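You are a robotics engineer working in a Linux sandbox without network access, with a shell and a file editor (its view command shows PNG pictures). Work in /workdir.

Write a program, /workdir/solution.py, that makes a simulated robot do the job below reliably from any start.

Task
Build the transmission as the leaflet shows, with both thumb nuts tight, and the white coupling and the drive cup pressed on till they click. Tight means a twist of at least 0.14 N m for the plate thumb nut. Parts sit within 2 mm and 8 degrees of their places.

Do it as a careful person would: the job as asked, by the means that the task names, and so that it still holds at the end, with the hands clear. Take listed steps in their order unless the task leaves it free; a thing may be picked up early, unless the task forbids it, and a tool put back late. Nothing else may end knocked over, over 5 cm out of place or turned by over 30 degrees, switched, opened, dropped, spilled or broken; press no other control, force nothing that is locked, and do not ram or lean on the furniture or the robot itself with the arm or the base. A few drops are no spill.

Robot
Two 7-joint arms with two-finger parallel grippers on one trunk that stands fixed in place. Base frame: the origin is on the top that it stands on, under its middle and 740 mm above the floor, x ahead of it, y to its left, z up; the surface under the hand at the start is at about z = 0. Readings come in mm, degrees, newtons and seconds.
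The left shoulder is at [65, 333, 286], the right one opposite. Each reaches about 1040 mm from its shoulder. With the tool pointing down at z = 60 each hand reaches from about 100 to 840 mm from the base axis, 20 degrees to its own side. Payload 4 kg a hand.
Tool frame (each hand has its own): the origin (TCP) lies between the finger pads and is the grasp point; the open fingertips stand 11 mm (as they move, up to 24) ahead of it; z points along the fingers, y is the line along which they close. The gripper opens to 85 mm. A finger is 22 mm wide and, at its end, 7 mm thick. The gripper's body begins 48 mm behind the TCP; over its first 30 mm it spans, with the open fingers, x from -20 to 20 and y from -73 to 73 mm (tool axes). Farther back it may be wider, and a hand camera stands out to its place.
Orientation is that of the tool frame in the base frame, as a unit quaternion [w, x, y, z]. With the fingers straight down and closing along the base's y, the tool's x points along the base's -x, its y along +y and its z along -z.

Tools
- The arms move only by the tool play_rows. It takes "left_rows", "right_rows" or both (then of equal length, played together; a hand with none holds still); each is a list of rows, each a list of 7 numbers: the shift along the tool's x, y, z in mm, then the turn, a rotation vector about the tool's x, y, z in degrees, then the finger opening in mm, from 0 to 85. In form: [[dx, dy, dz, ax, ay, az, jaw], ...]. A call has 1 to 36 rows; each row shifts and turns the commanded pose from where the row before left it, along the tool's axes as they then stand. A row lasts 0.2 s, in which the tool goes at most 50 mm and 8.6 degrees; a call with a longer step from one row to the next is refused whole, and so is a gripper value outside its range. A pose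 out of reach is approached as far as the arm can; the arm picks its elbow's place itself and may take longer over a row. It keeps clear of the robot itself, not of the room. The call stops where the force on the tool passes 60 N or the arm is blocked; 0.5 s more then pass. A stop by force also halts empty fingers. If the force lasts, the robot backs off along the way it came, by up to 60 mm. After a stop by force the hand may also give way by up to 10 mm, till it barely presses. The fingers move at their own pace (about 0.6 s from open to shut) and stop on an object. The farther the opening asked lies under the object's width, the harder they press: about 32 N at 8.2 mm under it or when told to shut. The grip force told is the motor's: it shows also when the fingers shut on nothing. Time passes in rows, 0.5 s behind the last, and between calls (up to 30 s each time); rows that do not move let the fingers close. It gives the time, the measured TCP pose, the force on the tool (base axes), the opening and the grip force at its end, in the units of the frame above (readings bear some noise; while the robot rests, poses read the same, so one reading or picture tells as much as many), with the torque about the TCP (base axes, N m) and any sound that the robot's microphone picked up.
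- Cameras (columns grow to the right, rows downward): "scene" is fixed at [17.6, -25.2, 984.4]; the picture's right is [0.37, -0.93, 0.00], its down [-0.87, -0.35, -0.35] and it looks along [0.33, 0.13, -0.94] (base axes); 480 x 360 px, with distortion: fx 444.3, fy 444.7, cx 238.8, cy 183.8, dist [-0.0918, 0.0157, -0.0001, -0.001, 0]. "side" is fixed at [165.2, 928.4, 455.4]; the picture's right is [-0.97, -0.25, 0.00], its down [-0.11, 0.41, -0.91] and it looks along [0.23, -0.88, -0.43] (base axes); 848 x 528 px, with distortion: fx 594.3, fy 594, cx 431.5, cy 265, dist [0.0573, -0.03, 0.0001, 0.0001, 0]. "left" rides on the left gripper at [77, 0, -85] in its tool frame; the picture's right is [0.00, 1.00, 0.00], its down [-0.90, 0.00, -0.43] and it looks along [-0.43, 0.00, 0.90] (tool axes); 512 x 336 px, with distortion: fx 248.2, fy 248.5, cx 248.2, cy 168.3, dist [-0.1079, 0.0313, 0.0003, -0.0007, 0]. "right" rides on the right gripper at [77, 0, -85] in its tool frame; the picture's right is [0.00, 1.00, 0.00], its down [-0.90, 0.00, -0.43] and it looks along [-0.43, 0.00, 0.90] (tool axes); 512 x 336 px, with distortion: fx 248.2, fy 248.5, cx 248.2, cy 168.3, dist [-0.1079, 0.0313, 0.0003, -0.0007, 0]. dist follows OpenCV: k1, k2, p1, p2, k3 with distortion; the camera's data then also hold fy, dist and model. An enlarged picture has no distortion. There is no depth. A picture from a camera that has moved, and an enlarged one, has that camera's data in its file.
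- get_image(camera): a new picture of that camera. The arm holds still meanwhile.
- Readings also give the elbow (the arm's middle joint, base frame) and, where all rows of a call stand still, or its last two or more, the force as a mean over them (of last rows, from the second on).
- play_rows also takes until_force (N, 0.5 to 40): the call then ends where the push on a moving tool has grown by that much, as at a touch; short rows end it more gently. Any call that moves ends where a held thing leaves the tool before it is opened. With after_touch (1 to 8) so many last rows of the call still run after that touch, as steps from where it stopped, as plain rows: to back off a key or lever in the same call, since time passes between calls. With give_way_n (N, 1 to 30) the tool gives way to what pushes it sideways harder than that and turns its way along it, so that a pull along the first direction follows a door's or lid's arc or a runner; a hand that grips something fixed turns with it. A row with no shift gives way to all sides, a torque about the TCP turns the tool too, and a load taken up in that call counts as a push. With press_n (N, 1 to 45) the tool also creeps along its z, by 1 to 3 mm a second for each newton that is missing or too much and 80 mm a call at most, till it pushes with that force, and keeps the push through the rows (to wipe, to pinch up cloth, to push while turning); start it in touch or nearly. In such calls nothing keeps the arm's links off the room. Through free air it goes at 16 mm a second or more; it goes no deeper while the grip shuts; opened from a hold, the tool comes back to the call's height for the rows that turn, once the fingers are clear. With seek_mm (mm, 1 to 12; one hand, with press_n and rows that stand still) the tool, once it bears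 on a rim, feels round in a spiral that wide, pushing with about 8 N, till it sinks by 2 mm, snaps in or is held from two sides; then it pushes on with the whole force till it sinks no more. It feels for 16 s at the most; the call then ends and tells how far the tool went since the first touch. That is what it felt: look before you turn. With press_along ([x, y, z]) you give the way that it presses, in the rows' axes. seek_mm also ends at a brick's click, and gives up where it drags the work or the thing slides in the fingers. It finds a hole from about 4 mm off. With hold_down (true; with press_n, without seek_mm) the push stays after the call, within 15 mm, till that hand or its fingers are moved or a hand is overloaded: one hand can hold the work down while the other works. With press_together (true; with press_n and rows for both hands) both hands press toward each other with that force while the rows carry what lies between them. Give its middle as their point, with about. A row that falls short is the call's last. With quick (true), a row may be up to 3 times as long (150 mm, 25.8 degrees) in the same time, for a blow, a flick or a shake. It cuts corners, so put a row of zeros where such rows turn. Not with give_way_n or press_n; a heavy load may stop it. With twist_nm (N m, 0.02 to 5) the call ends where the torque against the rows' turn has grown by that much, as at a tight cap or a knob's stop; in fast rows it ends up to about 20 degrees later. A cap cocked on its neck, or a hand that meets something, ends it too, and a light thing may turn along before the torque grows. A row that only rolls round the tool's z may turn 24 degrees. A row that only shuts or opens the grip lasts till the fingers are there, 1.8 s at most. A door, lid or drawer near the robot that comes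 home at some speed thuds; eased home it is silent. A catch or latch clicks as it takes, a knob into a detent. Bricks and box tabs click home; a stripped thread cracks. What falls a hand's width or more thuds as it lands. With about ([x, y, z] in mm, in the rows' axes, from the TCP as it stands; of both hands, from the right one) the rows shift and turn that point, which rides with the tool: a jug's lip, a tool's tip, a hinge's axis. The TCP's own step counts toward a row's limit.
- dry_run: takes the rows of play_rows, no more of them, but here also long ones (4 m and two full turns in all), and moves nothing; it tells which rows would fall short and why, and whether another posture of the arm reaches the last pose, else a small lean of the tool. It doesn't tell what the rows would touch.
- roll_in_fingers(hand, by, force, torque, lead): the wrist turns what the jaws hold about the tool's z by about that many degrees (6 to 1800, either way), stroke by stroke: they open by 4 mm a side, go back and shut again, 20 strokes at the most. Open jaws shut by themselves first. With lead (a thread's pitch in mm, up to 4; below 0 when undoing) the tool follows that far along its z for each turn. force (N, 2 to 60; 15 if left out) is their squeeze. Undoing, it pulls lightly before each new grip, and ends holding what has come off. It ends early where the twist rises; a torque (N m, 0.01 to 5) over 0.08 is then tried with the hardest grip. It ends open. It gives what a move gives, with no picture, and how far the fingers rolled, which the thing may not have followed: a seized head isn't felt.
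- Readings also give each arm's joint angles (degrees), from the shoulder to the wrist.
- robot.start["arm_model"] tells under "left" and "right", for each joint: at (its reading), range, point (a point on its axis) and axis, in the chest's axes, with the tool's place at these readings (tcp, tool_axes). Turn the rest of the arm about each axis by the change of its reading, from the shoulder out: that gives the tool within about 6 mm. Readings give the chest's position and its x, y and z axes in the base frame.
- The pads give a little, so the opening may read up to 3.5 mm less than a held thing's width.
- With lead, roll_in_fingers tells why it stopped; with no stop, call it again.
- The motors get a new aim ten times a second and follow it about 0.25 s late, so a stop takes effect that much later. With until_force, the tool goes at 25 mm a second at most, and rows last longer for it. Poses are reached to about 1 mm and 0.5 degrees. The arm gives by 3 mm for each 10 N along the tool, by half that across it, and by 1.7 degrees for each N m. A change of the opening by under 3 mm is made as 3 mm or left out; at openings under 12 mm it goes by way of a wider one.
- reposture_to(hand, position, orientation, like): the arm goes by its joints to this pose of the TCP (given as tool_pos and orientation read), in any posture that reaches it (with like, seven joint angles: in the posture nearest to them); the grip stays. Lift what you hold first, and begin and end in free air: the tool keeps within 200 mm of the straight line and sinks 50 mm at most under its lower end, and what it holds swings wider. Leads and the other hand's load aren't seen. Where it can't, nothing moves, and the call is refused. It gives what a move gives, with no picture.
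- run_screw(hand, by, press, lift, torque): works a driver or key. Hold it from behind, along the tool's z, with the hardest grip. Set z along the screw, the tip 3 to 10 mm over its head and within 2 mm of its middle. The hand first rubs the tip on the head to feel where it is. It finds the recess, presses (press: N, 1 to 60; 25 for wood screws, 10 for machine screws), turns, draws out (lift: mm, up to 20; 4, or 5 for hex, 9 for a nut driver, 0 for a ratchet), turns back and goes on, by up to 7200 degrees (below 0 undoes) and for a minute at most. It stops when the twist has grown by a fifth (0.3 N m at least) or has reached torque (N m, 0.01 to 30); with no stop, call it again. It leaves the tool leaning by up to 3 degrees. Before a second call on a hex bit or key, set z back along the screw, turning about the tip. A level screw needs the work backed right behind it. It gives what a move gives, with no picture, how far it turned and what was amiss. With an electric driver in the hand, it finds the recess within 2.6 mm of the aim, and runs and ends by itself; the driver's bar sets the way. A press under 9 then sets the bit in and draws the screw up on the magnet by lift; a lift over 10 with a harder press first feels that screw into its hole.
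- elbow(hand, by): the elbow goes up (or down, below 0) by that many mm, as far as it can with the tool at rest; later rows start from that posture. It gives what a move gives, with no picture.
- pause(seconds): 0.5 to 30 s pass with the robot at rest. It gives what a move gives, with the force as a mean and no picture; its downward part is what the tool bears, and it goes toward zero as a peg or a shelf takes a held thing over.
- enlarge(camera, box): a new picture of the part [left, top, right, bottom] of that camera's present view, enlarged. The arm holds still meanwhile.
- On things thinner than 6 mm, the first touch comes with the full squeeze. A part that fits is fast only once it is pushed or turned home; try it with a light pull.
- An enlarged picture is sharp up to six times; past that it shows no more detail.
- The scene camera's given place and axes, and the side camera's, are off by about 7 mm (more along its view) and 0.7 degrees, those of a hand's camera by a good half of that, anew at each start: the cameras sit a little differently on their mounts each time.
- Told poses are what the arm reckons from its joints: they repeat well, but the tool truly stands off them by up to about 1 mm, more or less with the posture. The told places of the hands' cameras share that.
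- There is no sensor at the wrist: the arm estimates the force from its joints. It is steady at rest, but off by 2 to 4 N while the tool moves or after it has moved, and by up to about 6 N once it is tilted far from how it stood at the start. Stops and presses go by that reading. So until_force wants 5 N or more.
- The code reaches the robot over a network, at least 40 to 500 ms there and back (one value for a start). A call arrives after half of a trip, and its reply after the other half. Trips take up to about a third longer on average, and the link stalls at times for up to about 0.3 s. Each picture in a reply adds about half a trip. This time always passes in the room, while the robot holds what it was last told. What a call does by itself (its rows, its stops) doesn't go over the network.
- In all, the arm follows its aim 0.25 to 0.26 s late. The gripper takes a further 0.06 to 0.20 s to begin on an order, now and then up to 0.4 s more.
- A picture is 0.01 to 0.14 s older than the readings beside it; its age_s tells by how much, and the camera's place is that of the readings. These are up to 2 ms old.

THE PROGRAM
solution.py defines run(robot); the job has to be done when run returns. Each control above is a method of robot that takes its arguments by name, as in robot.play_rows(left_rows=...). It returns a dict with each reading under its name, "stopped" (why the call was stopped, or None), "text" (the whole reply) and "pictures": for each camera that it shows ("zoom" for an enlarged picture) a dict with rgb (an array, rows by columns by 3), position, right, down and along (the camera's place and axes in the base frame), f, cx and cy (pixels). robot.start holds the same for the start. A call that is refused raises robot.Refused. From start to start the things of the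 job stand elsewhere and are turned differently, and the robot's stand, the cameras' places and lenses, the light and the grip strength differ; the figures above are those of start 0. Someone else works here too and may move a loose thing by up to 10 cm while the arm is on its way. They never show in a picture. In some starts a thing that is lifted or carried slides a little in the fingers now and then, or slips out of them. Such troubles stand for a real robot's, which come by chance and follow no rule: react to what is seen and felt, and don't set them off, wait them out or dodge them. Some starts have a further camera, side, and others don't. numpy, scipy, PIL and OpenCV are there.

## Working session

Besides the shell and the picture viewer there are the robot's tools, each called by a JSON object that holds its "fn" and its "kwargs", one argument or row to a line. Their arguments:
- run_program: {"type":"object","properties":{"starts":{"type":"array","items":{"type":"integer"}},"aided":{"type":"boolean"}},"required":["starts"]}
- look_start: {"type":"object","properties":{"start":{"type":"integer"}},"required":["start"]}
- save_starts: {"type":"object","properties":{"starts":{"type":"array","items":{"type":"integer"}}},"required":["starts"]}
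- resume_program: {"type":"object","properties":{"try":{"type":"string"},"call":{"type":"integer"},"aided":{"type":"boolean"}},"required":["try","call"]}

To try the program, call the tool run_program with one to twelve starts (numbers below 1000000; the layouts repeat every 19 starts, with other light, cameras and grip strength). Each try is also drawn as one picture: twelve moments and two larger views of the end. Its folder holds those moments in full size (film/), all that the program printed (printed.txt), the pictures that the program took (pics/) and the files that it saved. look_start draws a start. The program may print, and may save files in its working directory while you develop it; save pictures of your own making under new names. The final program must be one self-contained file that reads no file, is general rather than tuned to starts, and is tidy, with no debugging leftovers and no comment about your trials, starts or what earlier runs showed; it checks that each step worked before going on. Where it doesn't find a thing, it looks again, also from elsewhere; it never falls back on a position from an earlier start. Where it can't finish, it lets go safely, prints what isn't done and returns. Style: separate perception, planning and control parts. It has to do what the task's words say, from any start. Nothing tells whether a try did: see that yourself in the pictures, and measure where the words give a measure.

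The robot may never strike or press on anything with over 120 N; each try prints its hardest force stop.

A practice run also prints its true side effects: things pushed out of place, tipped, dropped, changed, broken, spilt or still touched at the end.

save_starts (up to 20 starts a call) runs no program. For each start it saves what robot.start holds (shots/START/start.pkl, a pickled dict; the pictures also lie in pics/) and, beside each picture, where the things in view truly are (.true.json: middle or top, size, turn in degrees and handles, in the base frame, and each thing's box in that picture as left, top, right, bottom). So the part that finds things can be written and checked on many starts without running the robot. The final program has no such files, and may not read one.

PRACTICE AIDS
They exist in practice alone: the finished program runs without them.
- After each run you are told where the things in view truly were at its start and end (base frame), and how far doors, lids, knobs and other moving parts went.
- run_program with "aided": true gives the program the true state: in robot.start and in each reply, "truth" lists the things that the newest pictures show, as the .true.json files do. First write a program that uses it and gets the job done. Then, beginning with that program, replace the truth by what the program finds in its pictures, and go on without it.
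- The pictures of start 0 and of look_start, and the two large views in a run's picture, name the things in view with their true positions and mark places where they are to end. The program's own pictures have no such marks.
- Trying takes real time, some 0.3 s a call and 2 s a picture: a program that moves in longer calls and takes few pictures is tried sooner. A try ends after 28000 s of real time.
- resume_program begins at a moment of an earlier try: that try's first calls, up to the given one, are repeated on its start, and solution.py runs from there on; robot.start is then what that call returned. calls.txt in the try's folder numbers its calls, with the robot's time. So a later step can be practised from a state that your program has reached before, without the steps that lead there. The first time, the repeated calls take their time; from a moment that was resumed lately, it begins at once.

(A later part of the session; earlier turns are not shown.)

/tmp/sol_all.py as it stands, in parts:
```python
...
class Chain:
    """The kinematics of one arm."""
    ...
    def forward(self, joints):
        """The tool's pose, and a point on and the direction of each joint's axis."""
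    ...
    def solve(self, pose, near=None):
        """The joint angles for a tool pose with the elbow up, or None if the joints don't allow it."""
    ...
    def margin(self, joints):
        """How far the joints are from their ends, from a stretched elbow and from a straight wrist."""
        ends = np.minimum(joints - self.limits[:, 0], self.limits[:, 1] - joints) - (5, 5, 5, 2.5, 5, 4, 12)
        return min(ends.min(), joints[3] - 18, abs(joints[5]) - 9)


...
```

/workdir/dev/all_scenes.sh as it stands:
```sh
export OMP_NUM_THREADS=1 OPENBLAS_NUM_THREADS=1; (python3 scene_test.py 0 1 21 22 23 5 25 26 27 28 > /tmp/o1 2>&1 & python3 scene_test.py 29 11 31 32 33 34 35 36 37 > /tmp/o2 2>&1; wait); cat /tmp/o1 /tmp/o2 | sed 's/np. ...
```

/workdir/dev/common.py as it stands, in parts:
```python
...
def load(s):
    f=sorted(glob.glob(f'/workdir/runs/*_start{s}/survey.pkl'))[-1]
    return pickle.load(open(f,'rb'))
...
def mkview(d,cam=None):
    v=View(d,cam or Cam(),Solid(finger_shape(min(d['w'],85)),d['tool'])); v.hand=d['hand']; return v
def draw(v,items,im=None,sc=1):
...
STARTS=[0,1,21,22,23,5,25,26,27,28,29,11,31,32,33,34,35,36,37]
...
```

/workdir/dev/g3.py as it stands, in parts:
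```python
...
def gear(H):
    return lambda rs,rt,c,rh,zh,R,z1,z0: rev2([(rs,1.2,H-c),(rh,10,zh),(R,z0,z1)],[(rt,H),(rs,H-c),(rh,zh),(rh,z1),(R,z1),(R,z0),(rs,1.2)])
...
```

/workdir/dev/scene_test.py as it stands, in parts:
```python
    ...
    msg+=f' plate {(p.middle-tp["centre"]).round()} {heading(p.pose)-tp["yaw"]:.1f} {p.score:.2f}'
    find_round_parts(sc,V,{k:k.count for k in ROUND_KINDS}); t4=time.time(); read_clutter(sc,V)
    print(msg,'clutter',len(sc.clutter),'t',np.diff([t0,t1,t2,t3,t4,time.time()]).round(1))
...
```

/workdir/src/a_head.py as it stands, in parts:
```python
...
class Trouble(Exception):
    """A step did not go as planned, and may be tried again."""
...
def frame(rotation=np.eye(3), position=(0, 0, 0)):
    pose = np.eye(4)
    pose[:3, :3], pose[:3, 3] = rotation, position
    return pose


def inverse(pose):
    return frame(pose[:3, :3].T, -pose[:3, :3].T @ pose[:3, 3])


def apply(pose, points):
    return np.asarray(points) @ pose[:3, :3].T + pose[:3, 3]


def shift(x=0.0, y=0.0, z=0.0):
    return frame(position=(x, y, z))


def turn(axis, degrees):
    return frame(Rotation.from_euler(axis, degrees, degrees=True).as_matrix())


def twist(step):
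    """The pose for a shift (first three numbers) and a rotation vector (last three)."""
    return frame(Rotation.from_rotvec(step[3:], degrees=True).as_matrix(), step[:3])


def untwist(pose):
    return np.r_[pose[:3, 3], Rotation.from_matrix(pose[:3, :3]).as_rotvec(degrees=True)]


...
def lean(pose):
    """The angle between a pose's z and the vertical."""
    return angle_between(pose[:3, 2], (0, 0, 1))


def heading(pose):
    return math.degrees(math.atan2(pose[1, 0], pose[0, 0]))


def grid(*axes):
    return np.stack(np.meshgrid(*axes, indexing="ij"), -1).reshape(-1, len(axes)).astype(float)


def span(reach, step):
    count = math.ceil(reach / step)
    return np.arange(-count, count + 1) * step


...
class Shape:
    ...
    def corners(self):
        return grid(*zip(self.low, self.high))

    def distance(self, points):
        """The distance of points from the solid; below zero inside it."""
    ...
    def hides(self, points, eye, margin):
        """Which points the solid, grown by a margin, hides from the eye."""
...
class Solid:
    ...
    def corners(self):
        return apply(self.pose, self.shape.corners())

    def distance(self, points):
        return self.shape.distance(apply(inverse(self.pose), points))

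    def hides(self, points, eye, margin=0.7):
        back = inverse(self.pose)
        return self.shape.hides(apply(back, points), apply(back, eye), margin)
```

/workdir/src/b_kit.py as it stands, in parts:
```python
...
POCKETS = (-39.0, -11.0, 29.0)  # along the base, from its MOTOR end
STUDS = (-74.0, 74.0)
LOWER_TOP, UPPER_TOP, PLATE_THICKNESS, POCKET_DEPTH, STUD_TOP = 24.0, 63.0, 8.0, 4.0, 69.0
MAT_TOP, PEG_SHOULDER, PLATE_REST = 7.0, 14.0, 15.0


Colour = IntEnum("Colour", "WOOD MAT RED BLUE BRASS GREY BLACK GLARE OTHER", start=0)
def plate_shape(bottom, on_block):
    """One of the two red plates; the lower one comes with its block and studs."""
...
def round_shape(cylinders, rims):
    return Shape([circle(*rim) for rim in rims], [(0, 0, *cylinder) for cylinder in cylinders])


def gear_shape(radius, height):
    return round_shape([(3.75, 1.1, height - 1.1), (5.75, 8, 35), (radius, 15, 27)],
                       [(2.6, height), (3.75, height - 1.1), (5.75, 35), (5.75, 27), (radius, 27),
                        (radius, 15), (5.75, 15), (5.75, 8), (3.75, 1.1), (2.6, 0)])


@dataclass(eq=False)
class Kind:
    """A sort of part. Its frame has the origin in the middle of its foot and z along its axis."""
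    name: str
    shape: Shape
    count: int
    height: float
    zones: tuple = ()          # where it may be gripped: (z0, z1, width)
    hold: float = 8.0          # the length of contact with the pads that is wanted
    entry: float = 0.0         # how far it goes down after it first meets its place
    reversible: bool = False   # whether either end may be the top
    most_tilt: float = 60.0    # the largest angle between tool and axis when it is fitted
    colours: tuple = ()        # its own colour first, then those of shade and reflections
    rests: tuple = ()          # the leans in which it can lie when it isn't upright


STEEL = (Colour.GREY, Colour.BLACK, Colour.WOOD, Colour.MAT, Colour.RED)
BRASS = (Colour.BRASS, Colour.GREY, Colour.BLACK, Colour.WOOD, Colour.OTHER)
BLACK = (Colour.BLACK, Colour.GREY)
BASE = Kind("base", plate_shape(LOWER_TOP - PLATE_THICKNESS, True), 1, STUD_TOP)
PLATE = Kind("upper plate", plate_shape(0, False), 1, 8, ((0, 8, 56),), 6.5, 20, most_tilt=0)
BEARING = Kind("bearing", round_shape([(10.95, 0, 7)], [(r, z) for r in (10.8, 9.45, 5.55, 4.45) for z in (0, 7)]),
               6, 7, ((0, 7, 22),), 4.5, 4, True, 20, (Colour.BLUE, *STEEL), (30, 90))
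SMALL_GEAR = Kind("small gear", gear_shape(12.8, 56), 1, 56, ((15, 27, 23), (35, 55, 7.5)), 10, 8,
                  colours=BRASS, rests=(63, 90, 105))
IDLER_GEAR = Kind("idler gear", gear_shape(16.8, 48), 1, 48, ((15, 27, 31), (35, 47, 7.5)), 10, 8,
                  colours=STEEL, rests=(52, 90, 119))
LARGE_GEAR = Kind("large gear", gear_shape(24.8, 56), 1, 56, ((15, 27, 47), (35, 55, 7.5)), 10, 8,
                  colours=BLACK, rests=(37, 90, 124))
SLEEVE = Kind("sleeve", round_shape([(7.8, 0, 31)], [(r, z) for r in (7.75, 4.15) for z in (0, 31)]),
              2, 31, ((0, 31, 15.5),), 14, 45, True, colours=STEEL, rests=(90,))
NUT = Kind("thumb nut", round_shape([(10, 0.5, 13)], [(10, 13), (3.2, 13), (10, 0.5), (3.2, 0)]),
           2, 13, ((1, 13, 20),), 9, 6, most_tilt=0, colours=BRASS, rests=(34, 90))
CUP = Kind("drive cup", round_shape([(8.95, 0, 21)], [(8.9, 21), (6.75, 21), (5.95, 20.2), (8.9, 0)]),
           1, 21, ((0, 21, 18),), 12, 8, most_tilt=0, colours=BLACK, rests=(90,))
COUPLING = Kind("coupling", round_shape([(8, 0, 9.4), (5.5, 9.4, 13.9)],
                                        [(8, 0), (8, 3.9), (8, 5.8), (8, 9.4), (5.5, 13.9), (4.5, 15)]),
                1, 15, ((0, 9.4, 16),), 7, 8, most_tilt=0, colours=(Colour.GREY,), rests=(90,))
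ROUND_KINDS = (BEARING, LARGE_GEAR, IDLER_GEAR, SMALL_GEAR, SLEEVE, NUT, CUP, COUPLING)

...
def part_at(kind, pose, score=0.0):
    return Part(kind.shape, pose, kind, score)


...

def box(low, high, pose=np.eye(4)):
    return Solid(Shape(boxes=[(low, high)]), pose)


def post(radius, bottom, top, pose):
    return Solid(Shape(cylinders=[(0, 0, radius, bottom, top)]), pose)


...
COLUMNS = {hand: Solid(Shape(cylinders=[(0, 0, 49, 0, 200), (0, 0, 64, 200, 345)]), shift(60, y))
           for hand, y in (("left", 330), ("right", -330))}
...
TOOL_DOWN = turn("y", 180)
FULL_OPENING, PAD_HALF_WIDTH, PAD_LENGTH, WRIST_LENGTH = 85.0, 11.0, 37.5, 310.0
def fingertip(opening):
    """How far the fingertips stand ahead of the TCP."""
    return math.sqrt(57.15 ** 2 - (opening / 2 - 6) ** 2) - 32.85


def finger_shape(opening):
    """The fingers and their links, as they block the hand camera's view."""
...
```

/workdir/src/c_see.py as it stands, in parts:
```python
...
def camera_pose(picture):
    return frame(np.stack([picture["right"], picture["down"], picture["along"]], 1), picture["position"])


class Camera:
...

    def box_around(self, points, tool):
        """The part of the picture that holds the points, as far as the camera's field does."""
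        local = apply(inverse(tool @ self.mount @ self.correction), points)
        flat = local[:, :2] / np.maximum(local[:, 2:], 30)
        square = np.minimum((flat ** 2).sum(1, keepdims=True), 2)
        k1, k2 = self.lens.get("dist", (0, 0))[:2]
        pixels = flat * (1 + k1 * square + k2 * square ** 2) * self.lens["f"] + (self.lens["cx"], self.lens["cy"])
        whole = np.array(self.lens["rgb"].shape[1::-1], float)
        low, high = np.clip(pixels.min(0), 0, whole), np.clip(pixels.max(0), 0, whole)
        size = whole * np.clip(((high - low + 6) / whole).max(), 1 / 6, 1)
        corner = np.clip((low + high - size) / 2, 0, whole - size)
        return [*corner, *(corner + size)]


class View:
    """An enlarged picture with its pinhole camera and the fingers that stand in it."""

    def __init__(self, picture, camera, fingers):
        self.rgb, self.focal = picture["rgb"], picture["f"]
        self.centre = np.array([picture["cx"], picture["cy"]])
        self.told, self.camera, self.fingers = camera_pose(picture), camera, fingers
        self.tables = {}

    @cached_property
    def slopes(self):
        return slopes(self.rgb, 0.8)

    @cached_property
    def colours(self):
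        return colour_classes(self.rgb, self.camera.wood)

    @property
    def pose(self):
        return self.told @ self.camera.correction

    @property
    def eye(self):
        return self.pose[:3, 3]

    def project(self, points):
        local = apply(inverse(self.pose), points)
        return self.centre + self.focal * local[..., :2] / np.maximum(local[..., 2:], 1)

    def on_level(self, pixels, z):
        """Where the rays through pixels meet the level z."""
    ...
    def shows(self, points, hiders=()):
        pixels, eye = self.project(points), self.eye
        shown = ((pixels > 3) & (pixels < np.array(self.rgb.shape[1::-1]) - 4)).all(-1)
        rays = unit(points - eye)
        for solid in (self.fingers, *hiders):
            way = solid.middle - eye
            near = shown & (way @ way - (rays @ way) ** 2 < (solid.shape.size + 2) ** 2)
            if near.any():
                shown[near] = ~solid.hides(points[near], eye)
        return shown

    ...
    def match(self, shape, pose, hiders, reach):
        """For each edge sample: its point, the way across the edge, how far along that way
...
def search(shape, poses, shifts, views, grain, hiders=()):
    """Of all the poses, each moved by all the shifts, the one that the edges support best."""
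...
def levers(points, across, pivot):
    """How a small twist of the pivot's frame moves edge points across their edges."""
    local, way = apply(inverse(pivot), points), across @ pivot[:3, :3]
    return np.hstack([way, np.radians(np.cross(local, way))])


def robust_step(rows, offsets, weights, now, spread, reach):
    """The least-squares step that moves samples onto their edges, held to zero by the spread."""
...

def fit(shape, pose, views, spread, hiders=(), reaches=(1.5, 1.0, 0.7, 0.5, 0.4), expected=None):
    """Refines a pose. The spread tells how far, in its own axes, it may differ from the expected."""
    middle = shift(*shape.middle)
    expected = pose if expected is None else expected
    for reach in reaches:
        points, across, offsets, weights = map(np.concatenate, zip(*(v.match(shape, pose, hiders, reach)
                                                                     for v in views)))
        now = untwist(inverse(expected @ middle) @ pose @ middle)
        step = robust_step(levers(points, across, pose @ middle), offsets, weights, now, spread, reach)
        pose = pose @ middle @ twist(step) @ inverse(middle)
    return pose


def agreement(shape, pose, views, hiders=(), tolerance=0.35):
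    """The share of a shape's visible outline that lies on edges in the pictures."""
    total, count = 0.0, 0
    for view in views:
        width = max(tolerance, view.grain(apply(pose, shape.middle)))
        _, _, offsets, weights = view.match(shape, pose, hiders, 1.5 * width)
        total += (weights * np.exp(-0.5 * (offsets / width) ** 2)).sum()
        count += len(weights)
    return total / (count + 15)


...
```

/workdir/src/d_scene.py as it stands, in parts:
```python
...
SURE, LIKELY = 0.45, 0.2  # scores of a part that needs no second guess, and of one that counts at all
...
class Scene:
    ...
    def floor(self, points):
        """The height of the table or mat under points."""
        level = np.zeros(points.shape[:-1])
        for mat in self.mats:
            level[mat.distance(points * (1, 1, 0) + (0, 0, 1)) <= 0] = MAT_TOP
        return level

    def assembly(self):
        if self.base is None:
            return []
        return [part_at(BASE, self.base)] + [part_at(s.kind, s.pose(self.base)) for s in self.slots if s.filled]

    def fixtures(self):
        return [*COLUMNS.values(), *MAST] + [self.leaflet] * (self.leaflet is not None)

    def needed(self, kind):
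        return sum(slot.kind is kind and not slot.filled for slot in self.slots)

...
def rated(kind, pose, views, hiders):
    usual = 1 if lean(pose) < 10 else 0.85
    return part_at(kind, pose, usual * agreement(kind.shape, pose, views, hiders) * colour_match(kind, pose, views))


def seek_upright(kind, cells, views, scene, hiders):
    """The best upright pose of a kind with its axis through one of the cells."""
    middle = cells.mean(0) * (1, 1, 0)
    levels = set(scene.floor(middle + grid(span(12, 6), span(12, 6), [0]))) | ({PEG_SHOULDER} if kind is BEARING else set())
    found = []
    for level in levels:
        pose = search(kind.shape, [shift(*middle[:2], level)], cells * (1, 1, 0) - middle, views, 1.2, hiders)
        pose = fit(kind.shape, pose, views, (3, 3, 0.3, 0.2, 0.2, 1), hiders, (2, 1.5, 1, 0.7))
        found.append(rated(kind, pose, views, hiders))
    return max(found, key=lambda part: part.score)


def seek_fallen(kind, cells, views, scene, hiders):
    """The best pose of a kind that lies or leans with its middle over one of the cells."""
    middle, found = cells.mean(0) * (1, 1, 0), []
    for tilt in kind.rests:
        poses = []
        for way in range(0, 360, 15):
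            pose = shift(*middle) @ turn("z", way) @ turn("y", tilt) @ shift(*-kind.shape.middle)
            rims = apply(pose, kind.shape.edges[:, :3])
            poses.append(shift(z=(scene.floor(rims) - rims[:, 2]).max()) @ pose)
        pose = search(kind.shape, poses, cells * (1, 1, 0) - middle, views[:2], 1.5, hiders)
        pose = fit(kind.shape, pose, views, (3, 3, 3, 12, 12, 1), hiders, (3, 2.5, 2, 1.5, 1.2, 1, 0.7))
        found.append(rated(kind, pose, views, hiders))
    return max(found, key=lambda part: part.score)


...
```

View /tmp/a.png

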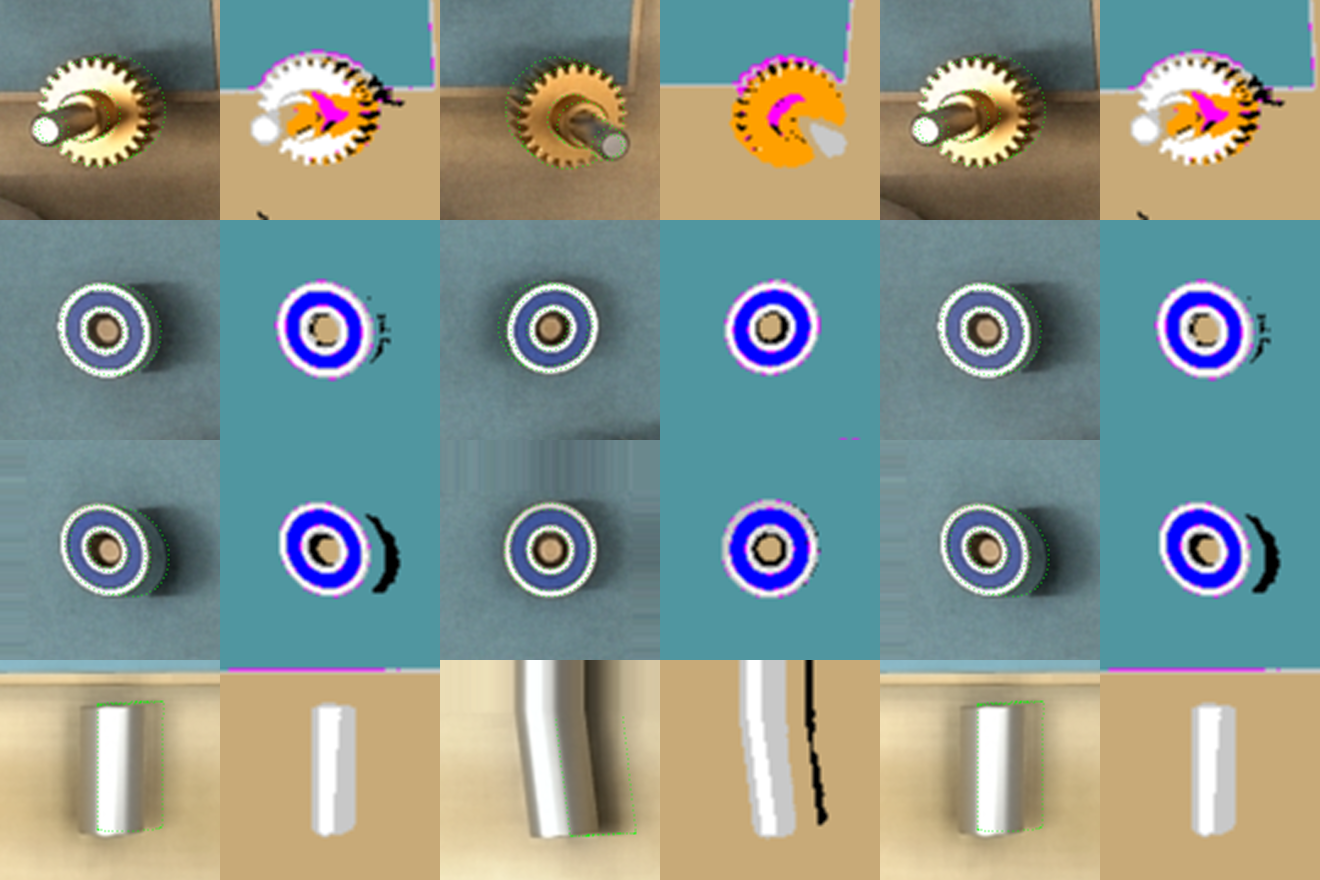

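```bash
cd /workdir; python3 - <<'EOF'
s=open('src/c_see.py').read()
i=s.index('def fit('); j=s.index('def agreement')
s=s[:i]+'''def fit(shape, pose, views, spread, hiders=(), reaches=(1.5, 1.0, 0.7, 0.5, 0.4), expected=None, axes=np.eye(4)):
    """Refines a pose. The spread tells how far, along and about the axes, it may differ from the expected."""
    expected = pose if expected is None else expected
    anchor = frame(axes[:3, :3], apply(expected, shape.middle))
    for reach in reaches:
        found = map(np.concatenate, zip(*(view.match(shape, pose, hiders, reach) for view in views)))
        points, across, offsets, weights = found
        pivot = pose @ inverse(expected) @ anchor
        now = untwist(inverse(anchor) @ pivot)
        step = robust_step(levers(points, across, pivot), offsets, weights, now, spread, reach)
        pose = pivot @ twist(step) @ inverse(pivot) @ pose
    return pose


'''+s[j:]
s=s.replace('''"""An enlarged picture with its pinhole camera and the fingers that stand in it."""

    def __init__(self, picture, camera, fingers):''','''"""An enlarged picture with its pinhole camera and the solids of the hand that stand in it."""

    def __init__(self, picture, camera, blockers):''')
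s=s.replace('self.told, self.camera, self.fingers = camera_pose(picture), camera, fingers','self.told, self.camera, self.blockers = camera_pose(picture), camera, blockers')
s=s.replace('(self.fingers, *hiders)','(*self.blockers, *hiders)')
s=s.replace('''    def box_around(self, points, tool):
        """The part of the picture that holds the points, as far as the camera's field does."""
        local''','''    @property
    def size(self):
        return np.array(self.lens["rgb"].shape[1::-1], float)

    def pixels(self, points, tool):
        local''')
s=s.replace('''        pixels = flat * (1 + k1 * square + k2 * square ** 2) * self.lens["f"] + (self.lens["cx"], self.lens["cy"])
        whole = np.array(self.lens["rgb"].shape[1::-1], float)
''','''        return flat * (1 + k1 * square + k2 * square ** 2) * self.lens["f"] + (self.lens["cx"], self.lens["cy"])

    def would_show(self, points, tool, hiders):
        """The share of the points that a picture from a tool pose would show."""
        pixels, eye = self.pixels(points, tool), (tool @ self.mount @ self.correction)[:3, 3]
        shown = ((pixels > 8) & (pixels < self.size - 8)).all(1)
        for solid in hiders:
            shown &= ~solid.hides(points, eye)
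        return shown.mean()

    def box_around(self, points, tool):
        """The part of the picture that holds the points, as far as the camera's field does."""
        pixels, whole = self.pixels(points, tool), self.size
''')
open('src/c_see.py','w').write(s)

s=open('src/a_head.py').read()
s=s.replace('''def grid(*axes):''','''def along(start, end):
    """A pose at the start whose z points to the end."""
    return frame(Rotation.align_vectors([end - start], [(0, 0, 1)])[0].as_matrix(), start)


def spun_like(pose, other):
    """The pose, turned about its z so that its x comes nearest to the other's."""
    return pose @ turn("z", heading(inverse(pose) @ other))


def grid(*axes):''')
open('src/a_head.py','w').write(s)

s=open('src/d_scene.py').read()
s=s.replace('''        pose = fit(kind.shape, pose, views, (3, 3, 3, 12, 12, 1), hiders, (3, 2.5, 2, 1.5, 1.2, 1, 0.7))
''','''        pose = fit(kind.shape, pose, views, (3, 3, 0.3, 1, 3, 10), hiders, (3, 2.5, 2, 1.5, 1.2, 1, 0.7),
                   axes=turn("z", heading(pose @ turn("y", -90))))
''')
s=s.replace('''    usual = 1 if lean(pose) < 10 else 0.85
''','''    usual = 1 if lean(pose) < 10 else 0.85
    if kind is BEARING and pose[2, 3] < PEG_SHOULDER - 3.5:
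        usual *= 0.85
''')
s=s.replace('''def seek_upright(kind, cells, views, scene, hiders):
    """The best upright pose of a kind with its axis through one of the cells."""
    middle = cells.mean(0) * (1, 1, 0)
    levels = set(scene.floor(middle + grid(span(12, 6), span(12, 6), [0]))) | ({PEG_SHOULDER} if kind is BEARING else set())
    found = []
    for level in levels:
''','''def seek_upright(kind, cells, views, scene, hiders):
    """The best upright pose of a kind with its axis through one of the cells."""
    middle, found = cells.mean(0) * (1, 1, 0), []
    levels = {*scene.floor(middle + grid(span(12, 6), span(12, 6), [0])), *[PEG_SHOULDER] * (kind is BEARING)}
    for level in levels:
''')
s+='''def settled(part, views, hiders):
    """A part found roughly, measured finely in close views."""
    pose = part.pose
    if lean(pose) < 10:
        pose = fit(part.shape, pose, views, (2, 2, 2, 0.3, 0.3, 1), hiders)
    else:
        pose = fit(part.shape, pose, views, (2, 2, 1, 1, 6, 6), hiders, axes=turn("z", heading(pose @ turn("y", -90))))
    return rated(part.kind, pose, views, hiders)


def find_again(part, views, scene):
    """A loose part as close views show it, or None if it is no longer near its place."""
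    kind = part.kind
    hiders = [other for other in scene.fixtures() + scene.assembly() + scene.loose
              if other is not part and other.distance(part.middle) < 120]
    if kind is PLATE:
        pose = search(kind.shape, [part.pose @ turn("z", a) for a in span(2, 1)],
                      grid(span(8, 1), span(8, 1), span(2, 2)), views, 1, hiders)
        pose = fit(kind.shape, pose, views, (3, 3, 2, 0.5, 0.5, 3), hiders, (2.5, 2, 1.5, 1, 0.7, 0.5))
        found = part_at(kind, pose, agreement(kind.shape, pose, views, hiders))
    else:
        cells = part.middle + grid(span(11, 1), span(11, 1), [0])
        found = settled(seek_upright(kind, cells, views, scene, hiders), views, hiders)
        if found.score < SURE or lean(part.pose) > 10:
            fallen = settled(seek_fallen(kind, cells[::2], views, scene, hiders), views, hiders)
            found = max(found, fallen, key=lambda guess: guess.score)
    return found if found.score > LIKELY else None


def find_base_again(views, scene):
    """The base's pose in close views of the assembly, or None if it is no longer near its place."""
    base, *built = scene.assembly()
    lead = next((part for part in built if part.kind is PLATE), base)
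    hiders = [part for part in (base, *built) if part is not lead]
    pose = search(lead.shape, [lead.pose @ turn("z", a) for a in span(1.5, 1.5)],
                  grid(span(7, 0.8), span(7, 0.8), span(1.5, 1.5)), views, 0.8, hiders)
    pose = fit(lead.shape, pose, views, (3, 3, 1.5, 0.15, 0.15, 2), hiders, (2, 1.5, 1, 0.7, 0.5, 0.4))
    if agreement(lead.shape, pose, views, hiders) < 0.35:
        return None
    return pose @ inverse(lead.pose) @ base.pose


def find_seat(slot, views, scene):
    """A slot's pose, measured on the very part that it is to go on or into."""
    parts = scene.assembly()
    host = min((part for part in parts if part.kind is slot.host),
               key=lambda part: np.linalg.norm(part.middle - slot.pose(scene.base)[:3, 3]))
    hiders = [part for part in parts if part is not host]
    pose = fit(host.shape, host.pose, views, (0.7, 0.7, 0.3, 0.05, 0.05, 0.3), hiders, (1, 0.7, 0.5, 0.4))
    return pose @ inverse(host.pose) @ slot.pose(scene.base)


def find_in_hand(kind, expected, tool, views):
    """A held part as the hand's camera sees it. It may have slid or turned between the pads."""
    shape, pivot = kind.shape, tool @ shift(z=20)
    poses = [pivot @ turn("y", angle) @ inverse(pivot) @ expected for angle in (0, -6, 6, -12, 12, -20, 20)]
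    shifts = grid(span(6, 0.5), [0], span(8, 0.5)) @ tool[:3, :3].T
    guesses = []
    for start in (expected, search(shape, poses[:1], shifts, views, 0.4), search(shape, poses, shifts, views, 0.4)):
        pose = fit(shape, start, views, (2, 0.6, 2, 0.5, 3, 0.7), (), (1.2, 1, 0.7, 0.5, 0.4, 0.3, 0.3), expected, tool)
        guesses.append(part_at(kind, pose, agreement(shape, pose, views, (), 0.2)))
    guesses[0].score *= 1.1
    return max(guesses, key=lambda guess: guess.score)


def find_in_slot(slot, views, scene):
    """The slot's part as it sits at or near its place."""
    shape, seat = slot.kind.shape, slot.pose(scene.base)
    hiders = [part for part in scene.assembly() if not np.allclose(part.pose, seat) or part.kind is not slot.kind]
    guesses = []
    for start in (seat, search(shape, [seat], grid(span(3, 1), span(3, 1), np.arange(0, 10)), views, 0.6, hiders)):
        pose = fit(shape, start, views, (2, 2, 3, 4, 4, 1), hiders, (1.2, 1, 0.7, 0.5, 0.4, 0.4))
        guesses.append(part_at(slot.kind, pose, agreement(shape, pose, views, hiders)))
    return max(guesses, key=lambda guess: guess.score)


'''
open('src/d_scene.py','w').write(s)

s=open('src/b_kit.py').read()
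i=s.index('@dataclass(eq=False)\nclass Kind'); j=s.index('ROUND_KINDS')
s=s[:i]+'''@dataclass(eq=False)
class Kind:
    """A sort of part. Its frame has the origin in the middle of its foot and z along its axis."""
    name: str
    shape: Shape
    height: float
    zones: tuple = ()          # where it may be gripped, the best first: (z0, z1, width)
    hold: float = 8.0          # the length of contact with the pads that is wanted
    drop: float = 0.0          # how far over its seat it may be let go
    reversible: bool = False   # whether either end may be the top
    most_tilt: float = 90.0    # the largest angle between tool and axis when it is fitted
    colours: tuple = ()        # its own colour first, then those of shade and reflections
    rests: tuple = ()          # the leans in which it can lie when it isn't upright


STEEL = (Colour.GREY, Colour.BLACK, Colour.WOOD, Colour.MAT, Colour.RED)
BRASS = (Colour.BRASS, Colour.GREY, Colour.BLACK, Colour.WOOD, Colour.OTHER)
BLACK = (Colour.BLACK, Colour.GREY)
BASE = Kind("base", plate_shape(LOWER_TOP - PLATE_THICKNESS, True), STUD_TOP)
PLATE = Kind("upper plate", plate_shape(0, False), 8, ((0, 8, 56),), most_tilt=0)
BEARING = Kind("bearing", round_shape([(10.95, 0, 7)], [(r, z) for r in (10.8, 9.45, 5.55, 4.45) for z in (0, 7)]),
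               7, ((0, 7, 22),), 4.5, 2.5, True, 20, (Colour.BLUE, *STEEL), (30, 90))
SMALL_GEAR = Kind("small gear", gear_shape(12.8, 56), 56, ((37, 55, 7.5), (15, 27, 23)), 15,
                  colours=BRASS, rests=(63, 90, 105))
IDLER_GEAR = Kind("idler gear", gear_shape(16.8, 48), 48, ((37, 47, 7.5), (15, 27, 31)), 10,
                  colours=STEEL, rests=(52, 90, 119))
LARGE_GEAR = Kind("large gear", gear_shape(24.8, 56), 56, ((37, 55, 7.5), (15, 27, 47)), 15,
                  colours=BLACK, rests=(37, 90, 124))
SLEEVE = Kind("sleeve", round_shape([(7.8, 0, 31)], [(r, z) for r in (7.75, 4.15) for z in (0, 31)]),
              31, ((0, 31, 15.5),), 14, reversible=True, colours=STEEL, rests=(30, 90))
NUT = Kind("thumb nut", round_shape([(10, 0.5, 13)], [(10, 13), (3.2, 13), (10, 0.5), (3.2, 0)]),
           13, ((1, 13, 20),), 8, reversible=True, most_tilt=0, colours=BRASS, rests=(34, 90))
CUP = Kind("drive cup", round_shape([(8.95, 0, 21)], [(8.9, 21), (6.75, 21), (5.95, 20.2), (8.9, 0)]),
           21, ((0, 21, 18),), 12, most_tilt=0, colours=BLACK, rests=(30, 90))
COUPLING = Kind("coupling", round_shape([(8, 0, 9.4), (5.5, 9.4, 13.9)],
                                        [(8, 0), (8, 3.9), (8, 5.8), (8, 9.4), (5.5, 13.9), (4.5, 15)]),
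                15, ((0, 9.4, 16),), 7, most_tilt=0, colours=(Colour.GREY,), rests=(30, 90))
'''+s[j:]
i=s.index('@dataclass(eq=False)\nclass Slot'); j=s.index('def box(')
s=s[:i]+'''@dataclass(eq=False)
class Slot:
    """A part's place in the finished transmission, in the base's frame."""
    name: str
    kind: Kind
    x: float
    z: float
    host: Kind     # what it goes on or into
    mouth: float   # the height at which its foot first meets the assembly
    filled: bool = False

    def pose(self, base):
        return base @ shift(self.x, 0, self.z)


def leaflet_steps():
    """The slots in the leaflet's order."""
    shafts, ends = list(zip(("motor", "idler", "axle"), POCKETS)), list(zip(("motor", "axle"), STUDS))
    gears = list(zip((SMALL_GEAR, IDLER_GEAR, LARGE_GEAR), POCKETS))
    lower, upper = LOWER_TOP - POCKET_DEPTH, UPPER_TOP - POCKET_DEPTH
    gear_foot = lower + BEARING.height - HUB_FOOT
    shaft_top = gear_foot + SMALL_GEAR.height
    return [*(Slot(f"lower {name} bearing", BEARING, x, lower, BASE, LOWER_TOP) for name, x in shafts),
            *(Slot(gear.name, gear, x, gear_foot, BEARING, lower + BEARING.height) for gear, x in gears),
            *(Slot(f"sleeve at the {name} end", SLEEVE, x, LOWER_TOP, BASE, STUD_TOP) for name, x in ends),
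            Slot("upper plate", PLATE, 0, UPPER_TOP - PLATE_THICKNESS, BASE, shaft_top),
            *(Slot(f"upper {name} bearing", BEARING, x, upper, PLATE, shaft_top) for name, x in shafts),
            *(Slot(f"thumb nut at the {name} end", NUT, x, UPPER_TOP, BASE, STUD_TOP) for name, x in ends),
            Slot("drive cup", CUP, POCKETS[2], shaft_top - PUSH_FIT, BEARING, shaft_top),
            Slot("coupling", COUPLING, POCKETS[0], shaft_top - PUSH_FIT, BEARING, shaft_top)]


'''+s[j:]
s=s.replace('''MAT_TOP, PEG_SHOULDER, PLATE_REST = 7.0, 14.0, 15.0
''','''MAT_TOP, PEG_SHOULDER, PLATE_REST = 7.0, 14.0, 15.0
HUB_FOOT, PUSH_FIT = 8.0, 8.0  # how far a shaft stands out under its hub, and goes into cup or coupling
''').replace('(5.75, 8, 35)','(5.75, HUB_FOOT, 35)').replace('(5.75, 8), (3.75, 1.1)','(5.75, HUB_FOOT), (3.75, 1.1)')
s+='''@cache
def hand_points(opening):
    """Points on the surface of the hand, in the tool's frame; close together at the fingertips."""
    body = [((-20, -73, -97), (20, 73, -48)), ((-38, -38, -175), (38, 38, -95)), ((-57, -15, -122), (-35, 15, -82)),
            ((35, -14, -118), (97, 14, -82)), ((30, -46, -175), (79, 46, -125))]
    found = []
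    for low, high in finger_shape(opening).boxes + body:
        step = 4.5 if high[2] > fingertip(opening) - 10 else 14
        points = grid(*(np.linspace(a, b, 2 * math.ceil((b - a) / step / 2) + 1) for a, b in zip(low, high)))
        found.append(points[(np.isclose(points, low) | np.isclose(points, high)).sum(1) >= 2 - (step < 5)])
    return np.vstack(found)


'''
open('src/b_kit.py','w').write(s)
s=open('dev/common.py').read()
s=s.replace("Solid(finger_shape(min(d['w'],85)),d['tool']))","[Solid(finger_shape(min(d['w'],85)),d['tool'])])")
open('dev/common.py','w').write(s)
s=open('dev/scene_test.py').read()
s=s.replace('{k:k.count for k in ROUND_KINDS}','{k:sc.needed(k) for k in ROUND_KINDS}')
open('dev/scene_test.py','w').write(s)
EOF
cat > src/f_grasp.py <<'EOF'
# ======================================================================================
# Planning: free room and routes
# ======================================================================================

PARKED = np.array([0.0, -10, 0, 68, 0, 62, 0])
TRAVEL_HEIGHT = 100.0  # of the lowest point of hand and load; the finished transmission is lower


def gap(points, solids, radii=0.0):
    """The least distance from points, or from balls round them, to solids."""
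    least = 60.0
    low, high = points.min(0), points.max(0)
    for solid in solids:
        middle = solid.middle
        if np.linalg.norm(np.clip(middle, low, high) - middle) < solid.shape.size + np.max(radii) + least:
            least = min(least, (solid.distance(points) - radii).min())
    return least


def arm_solids(chain, joints):
    """An arm at rest, as the other one has to keep clear of it."""
    tool, points, _ = chain.forward(joints)
    bones = ((points[1], points[3], 60), (points[3], points[5], 58), (points[5], tool[:3, 3], 80))
    return [post(radius, -50, np.linalg.norm(end - start) + 40, along(start, end)) for start, end, radius in bones]


class Room:
    """The free room of one arm, with one loose part left out."""

    def __init__(self, scene, hand, chain, other_arm, without=None):
        self.chain, self.column = chain, COLUMNS[hand]
        walls = [box((-900, -2000, -800), (2000, scene.right, 2000)), box((-900, scene.left, -800), (2000, 2000, 2000)),
                 box((scene.far + 20, -2000, -800), (2000, 2000, 2000))]
        self.hard = walls + other_arm + [solid for solid in scene.fixtures() if solid is not self.column]
        self.ground = scene.mats + [box((-900, -2000, -50), (2000, 2000, 0))]
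        self.built = scene.assembly()
        self.things = [part for part in scene.loose if part is not without] + scene.clutter + scene.leads

    def link_gap(self, postures):
        """How far the arm's links stay from everything, over several postures."""
        joints = np.array([self.chain.forward(posture) for posture in postures], dtype=object)
        tools, points = np.stack(joints[:, 0]), np.stack(joints[:, 1])
        flange = tools[:, :3, 3] - 190 * tools[:, :3, 2]
        upper = np.linspace(points[:, 1], points[:, 3], 9)[2:].reshape(-1, 3)
        lower = np.vstack([np.linspace(points[:, 3], points[:, 5], 8), np.linspace(points[:, 5], flange, 4)]).reshape(-1, 3)
        return min(gap(np.vstack([upper, lower]), self.hard + self.ground + self.built + self.things, 54),
                   gap(lower, [self.column], 50))

    def hand_cost(self, tool, opening, width):
        """A price for how near the hand comes to things on its way down and as it shuts; None if too near."""
        spread = apply(tool, hand_points(opening))
        closing = np.vstack([spread, apply(tool, hand_points(width))])
        if gap(closing, self.ground + self.built) < 0.8:
            return None
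        swept = np.vstack([closing] + [spread + (0, 0, rise) for rise in (14, 35, 70)])
        things, hard = gap(swept, self.things), gap(swept, self.hard + [self.column])
        if things < 1.5 or hard < 8 or gap(swept, self.built) < 0.8:
            return None
        return max(0, 8 - things) / 2.5 + max(0, 30 - hard) / 8

    def posture(self, tool, near=None):
        """The joint angles for a tool pose and a price for them, or None if the arm can't stand so."""
        joints = self.chain.solve(tool, near)
        if joints is None or (room := self.link_gap([joints])) < 5:
            return None
        return joints, max(0, 14 - self.chain.margin(joints)) / 5 + max(0, 30 - room) / 10

    def passable(self, start, end, outline):
        """Whether the straight way between two postures is free for the arm and the points of hand and load."""
        postures = np.linspace(start, end, math.ceil(abs(end - start).max() / 5) + 2)
        tools = [self.chain.forward(posture)[0] for posture in postures]

        def hand_gap(chosen):
            points = np.vstack([apply(tool, outline) for tool in chosen])
            return gap(points, self.hard + [self.column] + self.ground + self.built + self.things)

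        at_ends = min(hand_gap([tools[0], tools[-1]]), self.link_gap([start, end]))
        return min(hand_gap(tools), self.link_gap(postures)) > min(18, at_ends - 2)

    def route(self, start, end, outline):
        """The postures by which the arm gets from one to another."""
        if self.passable(start, end, outline):
            return [end]
        vias = [PARKED]
        for share, rise in itertools.product((0.5, 0, 1), (60, 150, 260)):
            between = start + share * (end - start)
            tool = shift(z=rise) @ self.chain.forward(between)[0]
            inward = (330, 0.55 * self.column.pose[1, 3], tool[2, 3]) - tool[:3, 3]
            for pull in (0, 0.5, 1):
                found = self.posture(shift(*(pull * inward)) @ tool, between)
                vias += [found[0]] if found and found[1] < 3 else []
        nodes = [start, *vias, end]
        free = cache(lambda a, b: self.passable(nodes[a], nodes[b], outline))
        ways = [(0, *via, len(nodes) - 1) for count in (1, 2)
                for via in itertools.permutations(range(1, len(nodes) - 1), count)]
        for way in sorted(ways, key=lambda way: sum(20 + abs(nodes[a] - nodes[b])[:6].max() for a, b in zip(way, way[1:]))):
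            if free(*way[:2]) and free(*way[-2:]) and free(*way[1:3]):
                return [nodes[k] for k in way[1:]]
        raise Trouble("there is no free way for the arm")


# ======================================================================================
# Planning: grips and transfers
# ======================================================================================

@dataclass(eq=False)
class Grip:
    tool: np.ndarray  # in the part's frame
    width: float
    tilt: float
    cost: float


@cache
def grips(kind):
    """The ways to hold a kind of part, the best first."""
    if kind is PLATE:
        return [Grip(TOOL_DOWN @ shift(z=-fingertip(56)), 56, 0, 0)]
    found = []
    tilts = (0, 5, -5, 10, -10, 15, -15, 22, -22, 30, 40, 50, 60, -40, 75, 90, -60, -90)
    for (rank, (z0, z1, width)), tilt, share in itertools.product(enumerate(kind.zones), tilts, (1, 0.7, 1.5)):
        tip, axis = fingertip(width), grid([0], [0], np.arange(z0, z1, 0.25) + 0.125)
        low_side = -np.sign(tilt)
        exits = [(0, 0)] if abs(tilt) < 22 else [(5, 0), (9, 0)] if abs(tilt) < 45 else [(9, 0), (11, 3), (11, 6)]
        for across, behind in exits:
            lowest = z1 - min(share * kind.hold, z1 - z0)
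            tool = shift(z=lowest) @ turn("y", tilt) @ TOOL_DOWN @ shift(-low_side * across, 0, behind - tip)
            local = apply(inverse(tool), axis)
            depth = np.minimum(PAD_HALF_WIDTH - abs(local[:, 0]), tip - local[:, 2])
            contact = 0.25 * (depth > 0).sum()
            clear = kind.shape.distance(apply(tool, hand_points(width + 3))).min() > 0
            if clear and contact > 0.6 * kind.hold and depth.max() > 2.5 and (share <= 1 or tilt):
                cost = abs(tilt) / (12 if tilt > 0 else 8) + 4 * max(0, 1 - contact / kind.hold) + 1.5 * rank
                found.append(Grip(tool, width, tilt, cost + max(0, 4 - depth.max()) / 2 + 0.2 * (share > 1)))
    return sorted(found, key=lambda grip: grip.cost)


@dataclass(eq=False)
class Stance:
    """How the hand stands at a part's pose, and over it."""
    part: np.ndarray
    opening: float
    rise: float
    joints: np.ndarray
    cost: float


@dataclass(eq=False)
class Transfer:
    """Which hand takes which part, and how. Without a slot, the part is only stood upright for a better grip."""
    hand: str
    part: Part
    grip: Grip
    pick: Stance
    place: Stance
    slot: Slot
    cost: float


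def spins(pose, kind):
    """The poses that a part can't be told from, as far as they offer a grip from above."""
    if kind is PLATE:
        return [pose]
    flipped = pose @ shift(z=kind.height) @ turn("x", 180)
    ends = [end for end in (pose, flipped) if lean(end) < 105] if kind.reversible else [pose]
    return [spun_like(end, turn("y", -90) if lean(end) > 10 else np.eye(4)) @ turn("z", angle)
            for end in ends for angle in range(0, 360, 15)]


def best_stance(room, kind, poses, grip, openings, near, mouth=0.0):
    """The cheapest way to stand at one of a part's poses with a grip, or None."""
    best = None
    for pose in poses:
        tool = pose @ grip.tool
        if lean(tool) < 88 or (found := room.posture(tool)) is None:
            continue
        joints, cost = found
        cost += abs(joints[6] - near[6]) / 250 + (180 - lean(tool)) / 40
        if best and cost >= best.cost:
            continue
        costs = [(price + 0.7 * k, opening) for k, opening in enumerate(openings)
                 if (price := room.hand_cost(tool, opening, grip.width)) is not None]
        lowest = min(apply(tool, hand_points(openings[0]))[:, 2].min(), Solid(kind.shape, pose).corners()[:, 2].min())
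        rise = max(TRAVEL_HEIGHT - lowest, mouth + 25 - pose[2, 3])
        if costs and (above := room.posture(shift(z=rise) @ tool, joints)):
            cost += min(costs)[0] + above[1] / 2
            if best is None or cost < best.cost:
                best = Stance(pose, min(costs)[1], rise, above[0], cost)
    return best


def free_spots(scene, most=4):
    """Bare places on the table, far from other things and within easy reach."""
    places = grid(np.arange(140, 460, 20), np.arange(-300, 301, 20), [3])
    solids = scene.fixtures() + scene.assembly() + scene.mats + scene.loose + scene.clutter
    room = np.minimum(np.min([solid.distance(places) for solid in solids], 0), 55) - abs(places[:, 1]) / 50
    spots = []
    for k in np.argsort(-room):
        if room[k] > 20 and all(np.linalg.norm(places[k] - spot) > 60 for spot in spots):
            spots.append(places[k])
    return [shift(*spot[:2]) for spot in spots[:most]]


def plan_transfer(scene, slot, rooms, postures, busy):
    """The cheapest transfer of a loose part into a slot. rooms(hand, part) gives an arm's free room."""
    kind, seat = slot.kind, shift(z=slot.kind.drop) @ slot.pose(scene.base)
    parts = [part for part in scene.loose if part.kind is kind]
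    if not parts:
        raise Trouble(f"no {kind.name} is in sight")

    def cheapest(choices, targets, goal):
        best = None
        for grip, hand in itertools.product(choices, postures):
            least = grip.cost + 1.5 * (hand != busy)
            for turned, part in itertools.product(range(1 + (kind is PLATE)), parts):
                if best and least + 1.5 >= best.cost:
                    continue
                held = Grip(turn("z", 180 * turned) @ grip.tool, grip.width, grip.tilt, grip.cost)
                room, wide = rooms(hand, part), [min(grip.width + extra, FULL_OPENING) for extra in (16, 9)]
                pick = best_stance(room, kind, spins(part.pose, kind), held, wide, postures[hand])
                if pick is None or best and least + pick.cost >= best.cost:
                    continue
                place = best_stance(room, kind, targets, held, [grip.width + 8], pick.joints, slot.mouth)
                if place and (best is None or least + pick.cost + place.cost < best.cost):
                    best = Transfer(hand, part, held, pick, place, goal, least + pick.cost + place.cost)
        return best

    plan = cheapest([grip for grip in grips(kind) if abs(grip.tilt) <= kind.most_tilt], spins(seat, kind), slot)
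    plan = plan or cheapest(grips(kind), [pose for spot in free_spots(scene) for pose in spins(spot, kind)[::2]], None)
    if plan is None:
        raise Trouble(f"the {kind.name} is out of reach")
    return plan


EOF
cd dev; bash all_scenes.sh | grep -v "^[0-9]" | grep '!\|MISS' ; cat > plan_test.py <<'EOF'
from common import *
S=[int(a) for a in sys.argv[1:]] or STARTS
for s in S:
    sc=pickle.load(open(f'/tmp/scene{s}.pkl','rb')); o=load(s); sc.slots=leaflet_steps()
    K={k.name:k for k in (*ROUND_KINDS,PLATE)}
    sc.loose=[part_at(K[p.kind.name],p.pose,p.score) for p in sc.loose]
    ch={h:Chain(o['start'],h) for h in ('left','right')}; other={'left':'right','right':'left'}
    rooms=lambda h,p=None: Room(sc,h,ch[h],arm_solids(ch[other[h]],PARKED),p)
    post_={h:PARKED for h in ch}; busy='left'; line=''; t0=time.time(); tr=0
    for slot in sc.slots:
        for k in range(3):
            try: p=plan_transfer(sc,slot,rooms,post_,busy)
            except Trouble as e: line+=f'\n   FAIL {slot.name} {e} {[q.middle.round() for q in sc.loose if q.kind is slot.kind]}\n'; break
            t1=time.time(); n=''
            try:
                a=PARKED if p.hand!=busy else post_[p.hand]
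                out=hand_points(p.pick.opening)[::5]
                n=f'{len(rooms(p.hand).route(a,p.pick.joints,out))}{len(rooms(p.hand,p.part).route(p.pick.joints,p.place.joints,out))}'
            except Trouble as e: n='NOROUTE'
            tr+=time.time()-t1
            line+=f' {slot.kind.name[:3]}:{p.hand[0]}'+(f'/t{p.grip.tilt}' if p.grip.tilt else '')+(f'/w{p.grip.width}' if p.grip.width!=slot.kind.zones[0][2] else '')+(f'/c{p.cost:.0f}' if p.cost>4 else '')+(f'/r{n}' if n!='11' else '')+('' if p.slot else '/RELAY')
            busy=p.hand; post_={h:PARKED for h in ch}; post_[p.hand]=p.place.joints; sc.loose.remove(p.part)
            if p.slot: break
            sc.loose.append(part_at(slot.kind,p.place.part))
        slot.filled=True
    print(s,f'{time.time()-t0:.0f}s/{tr:.0f}',line,flush=True)
EOF
python3 plan_test.py 0 1
```

```text
     larg 0.27 !e3 slee 0.44 !e3 [('drive cup', [319.0, -236.0, 18.0], (0.6))]
     bear 0.63 !e6 smal 0.43 !e7 idle 0.34 slee 0.37 !lean87/90 thum 0.62 !e8 [('drive cup', [267.0, -137.0, 18.0], (0.55))]
     smal 0.37 coup 0.38 !e3 [('drive cup', [266.0, -235.0, 18.0], (0.58))]
     smal 0.36 idle 0.33 thum 0.52 !e4 coup 0.31 [('drive cup', [323.0, -238.0, 18.0], (0.34))]
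     smal 0.41 larg 0.42 thum 0.49 !e4 !lean23/0 [('drive cup', [321.0, -274.0, 18.0], (0.6))]
     smal 0.40 larg 0.34 coup 0.38 !e3 [('drive cup', [314.0, -223.0, 18.0], (0.49))]
     larg 0.41 slee 0.40 !e6 [('drive cup', [319.0, -185.0, 18.0], (0.57))]
0 55s/1  bea:r/r21 bea:r bea:r sma:l/t-5/c5/r22 idl:l/t-22/c5 lar:l sle:r sle:r/t-22/c5 upp:r bea:r bea:r/t5 bea:l/t-5/c7 thu:l thu:l dri:l cou:l
1 49s/1  bea:r/r21 bea:r bea:r sma:r/t15 idl:r/t30/c6 lar:l/t30/c5/r21 sle:l sle:l/t75/c13 upp:l bea:r bea:r bea:r thu:r thu:r dri:l/r21 cou:l/r12
```

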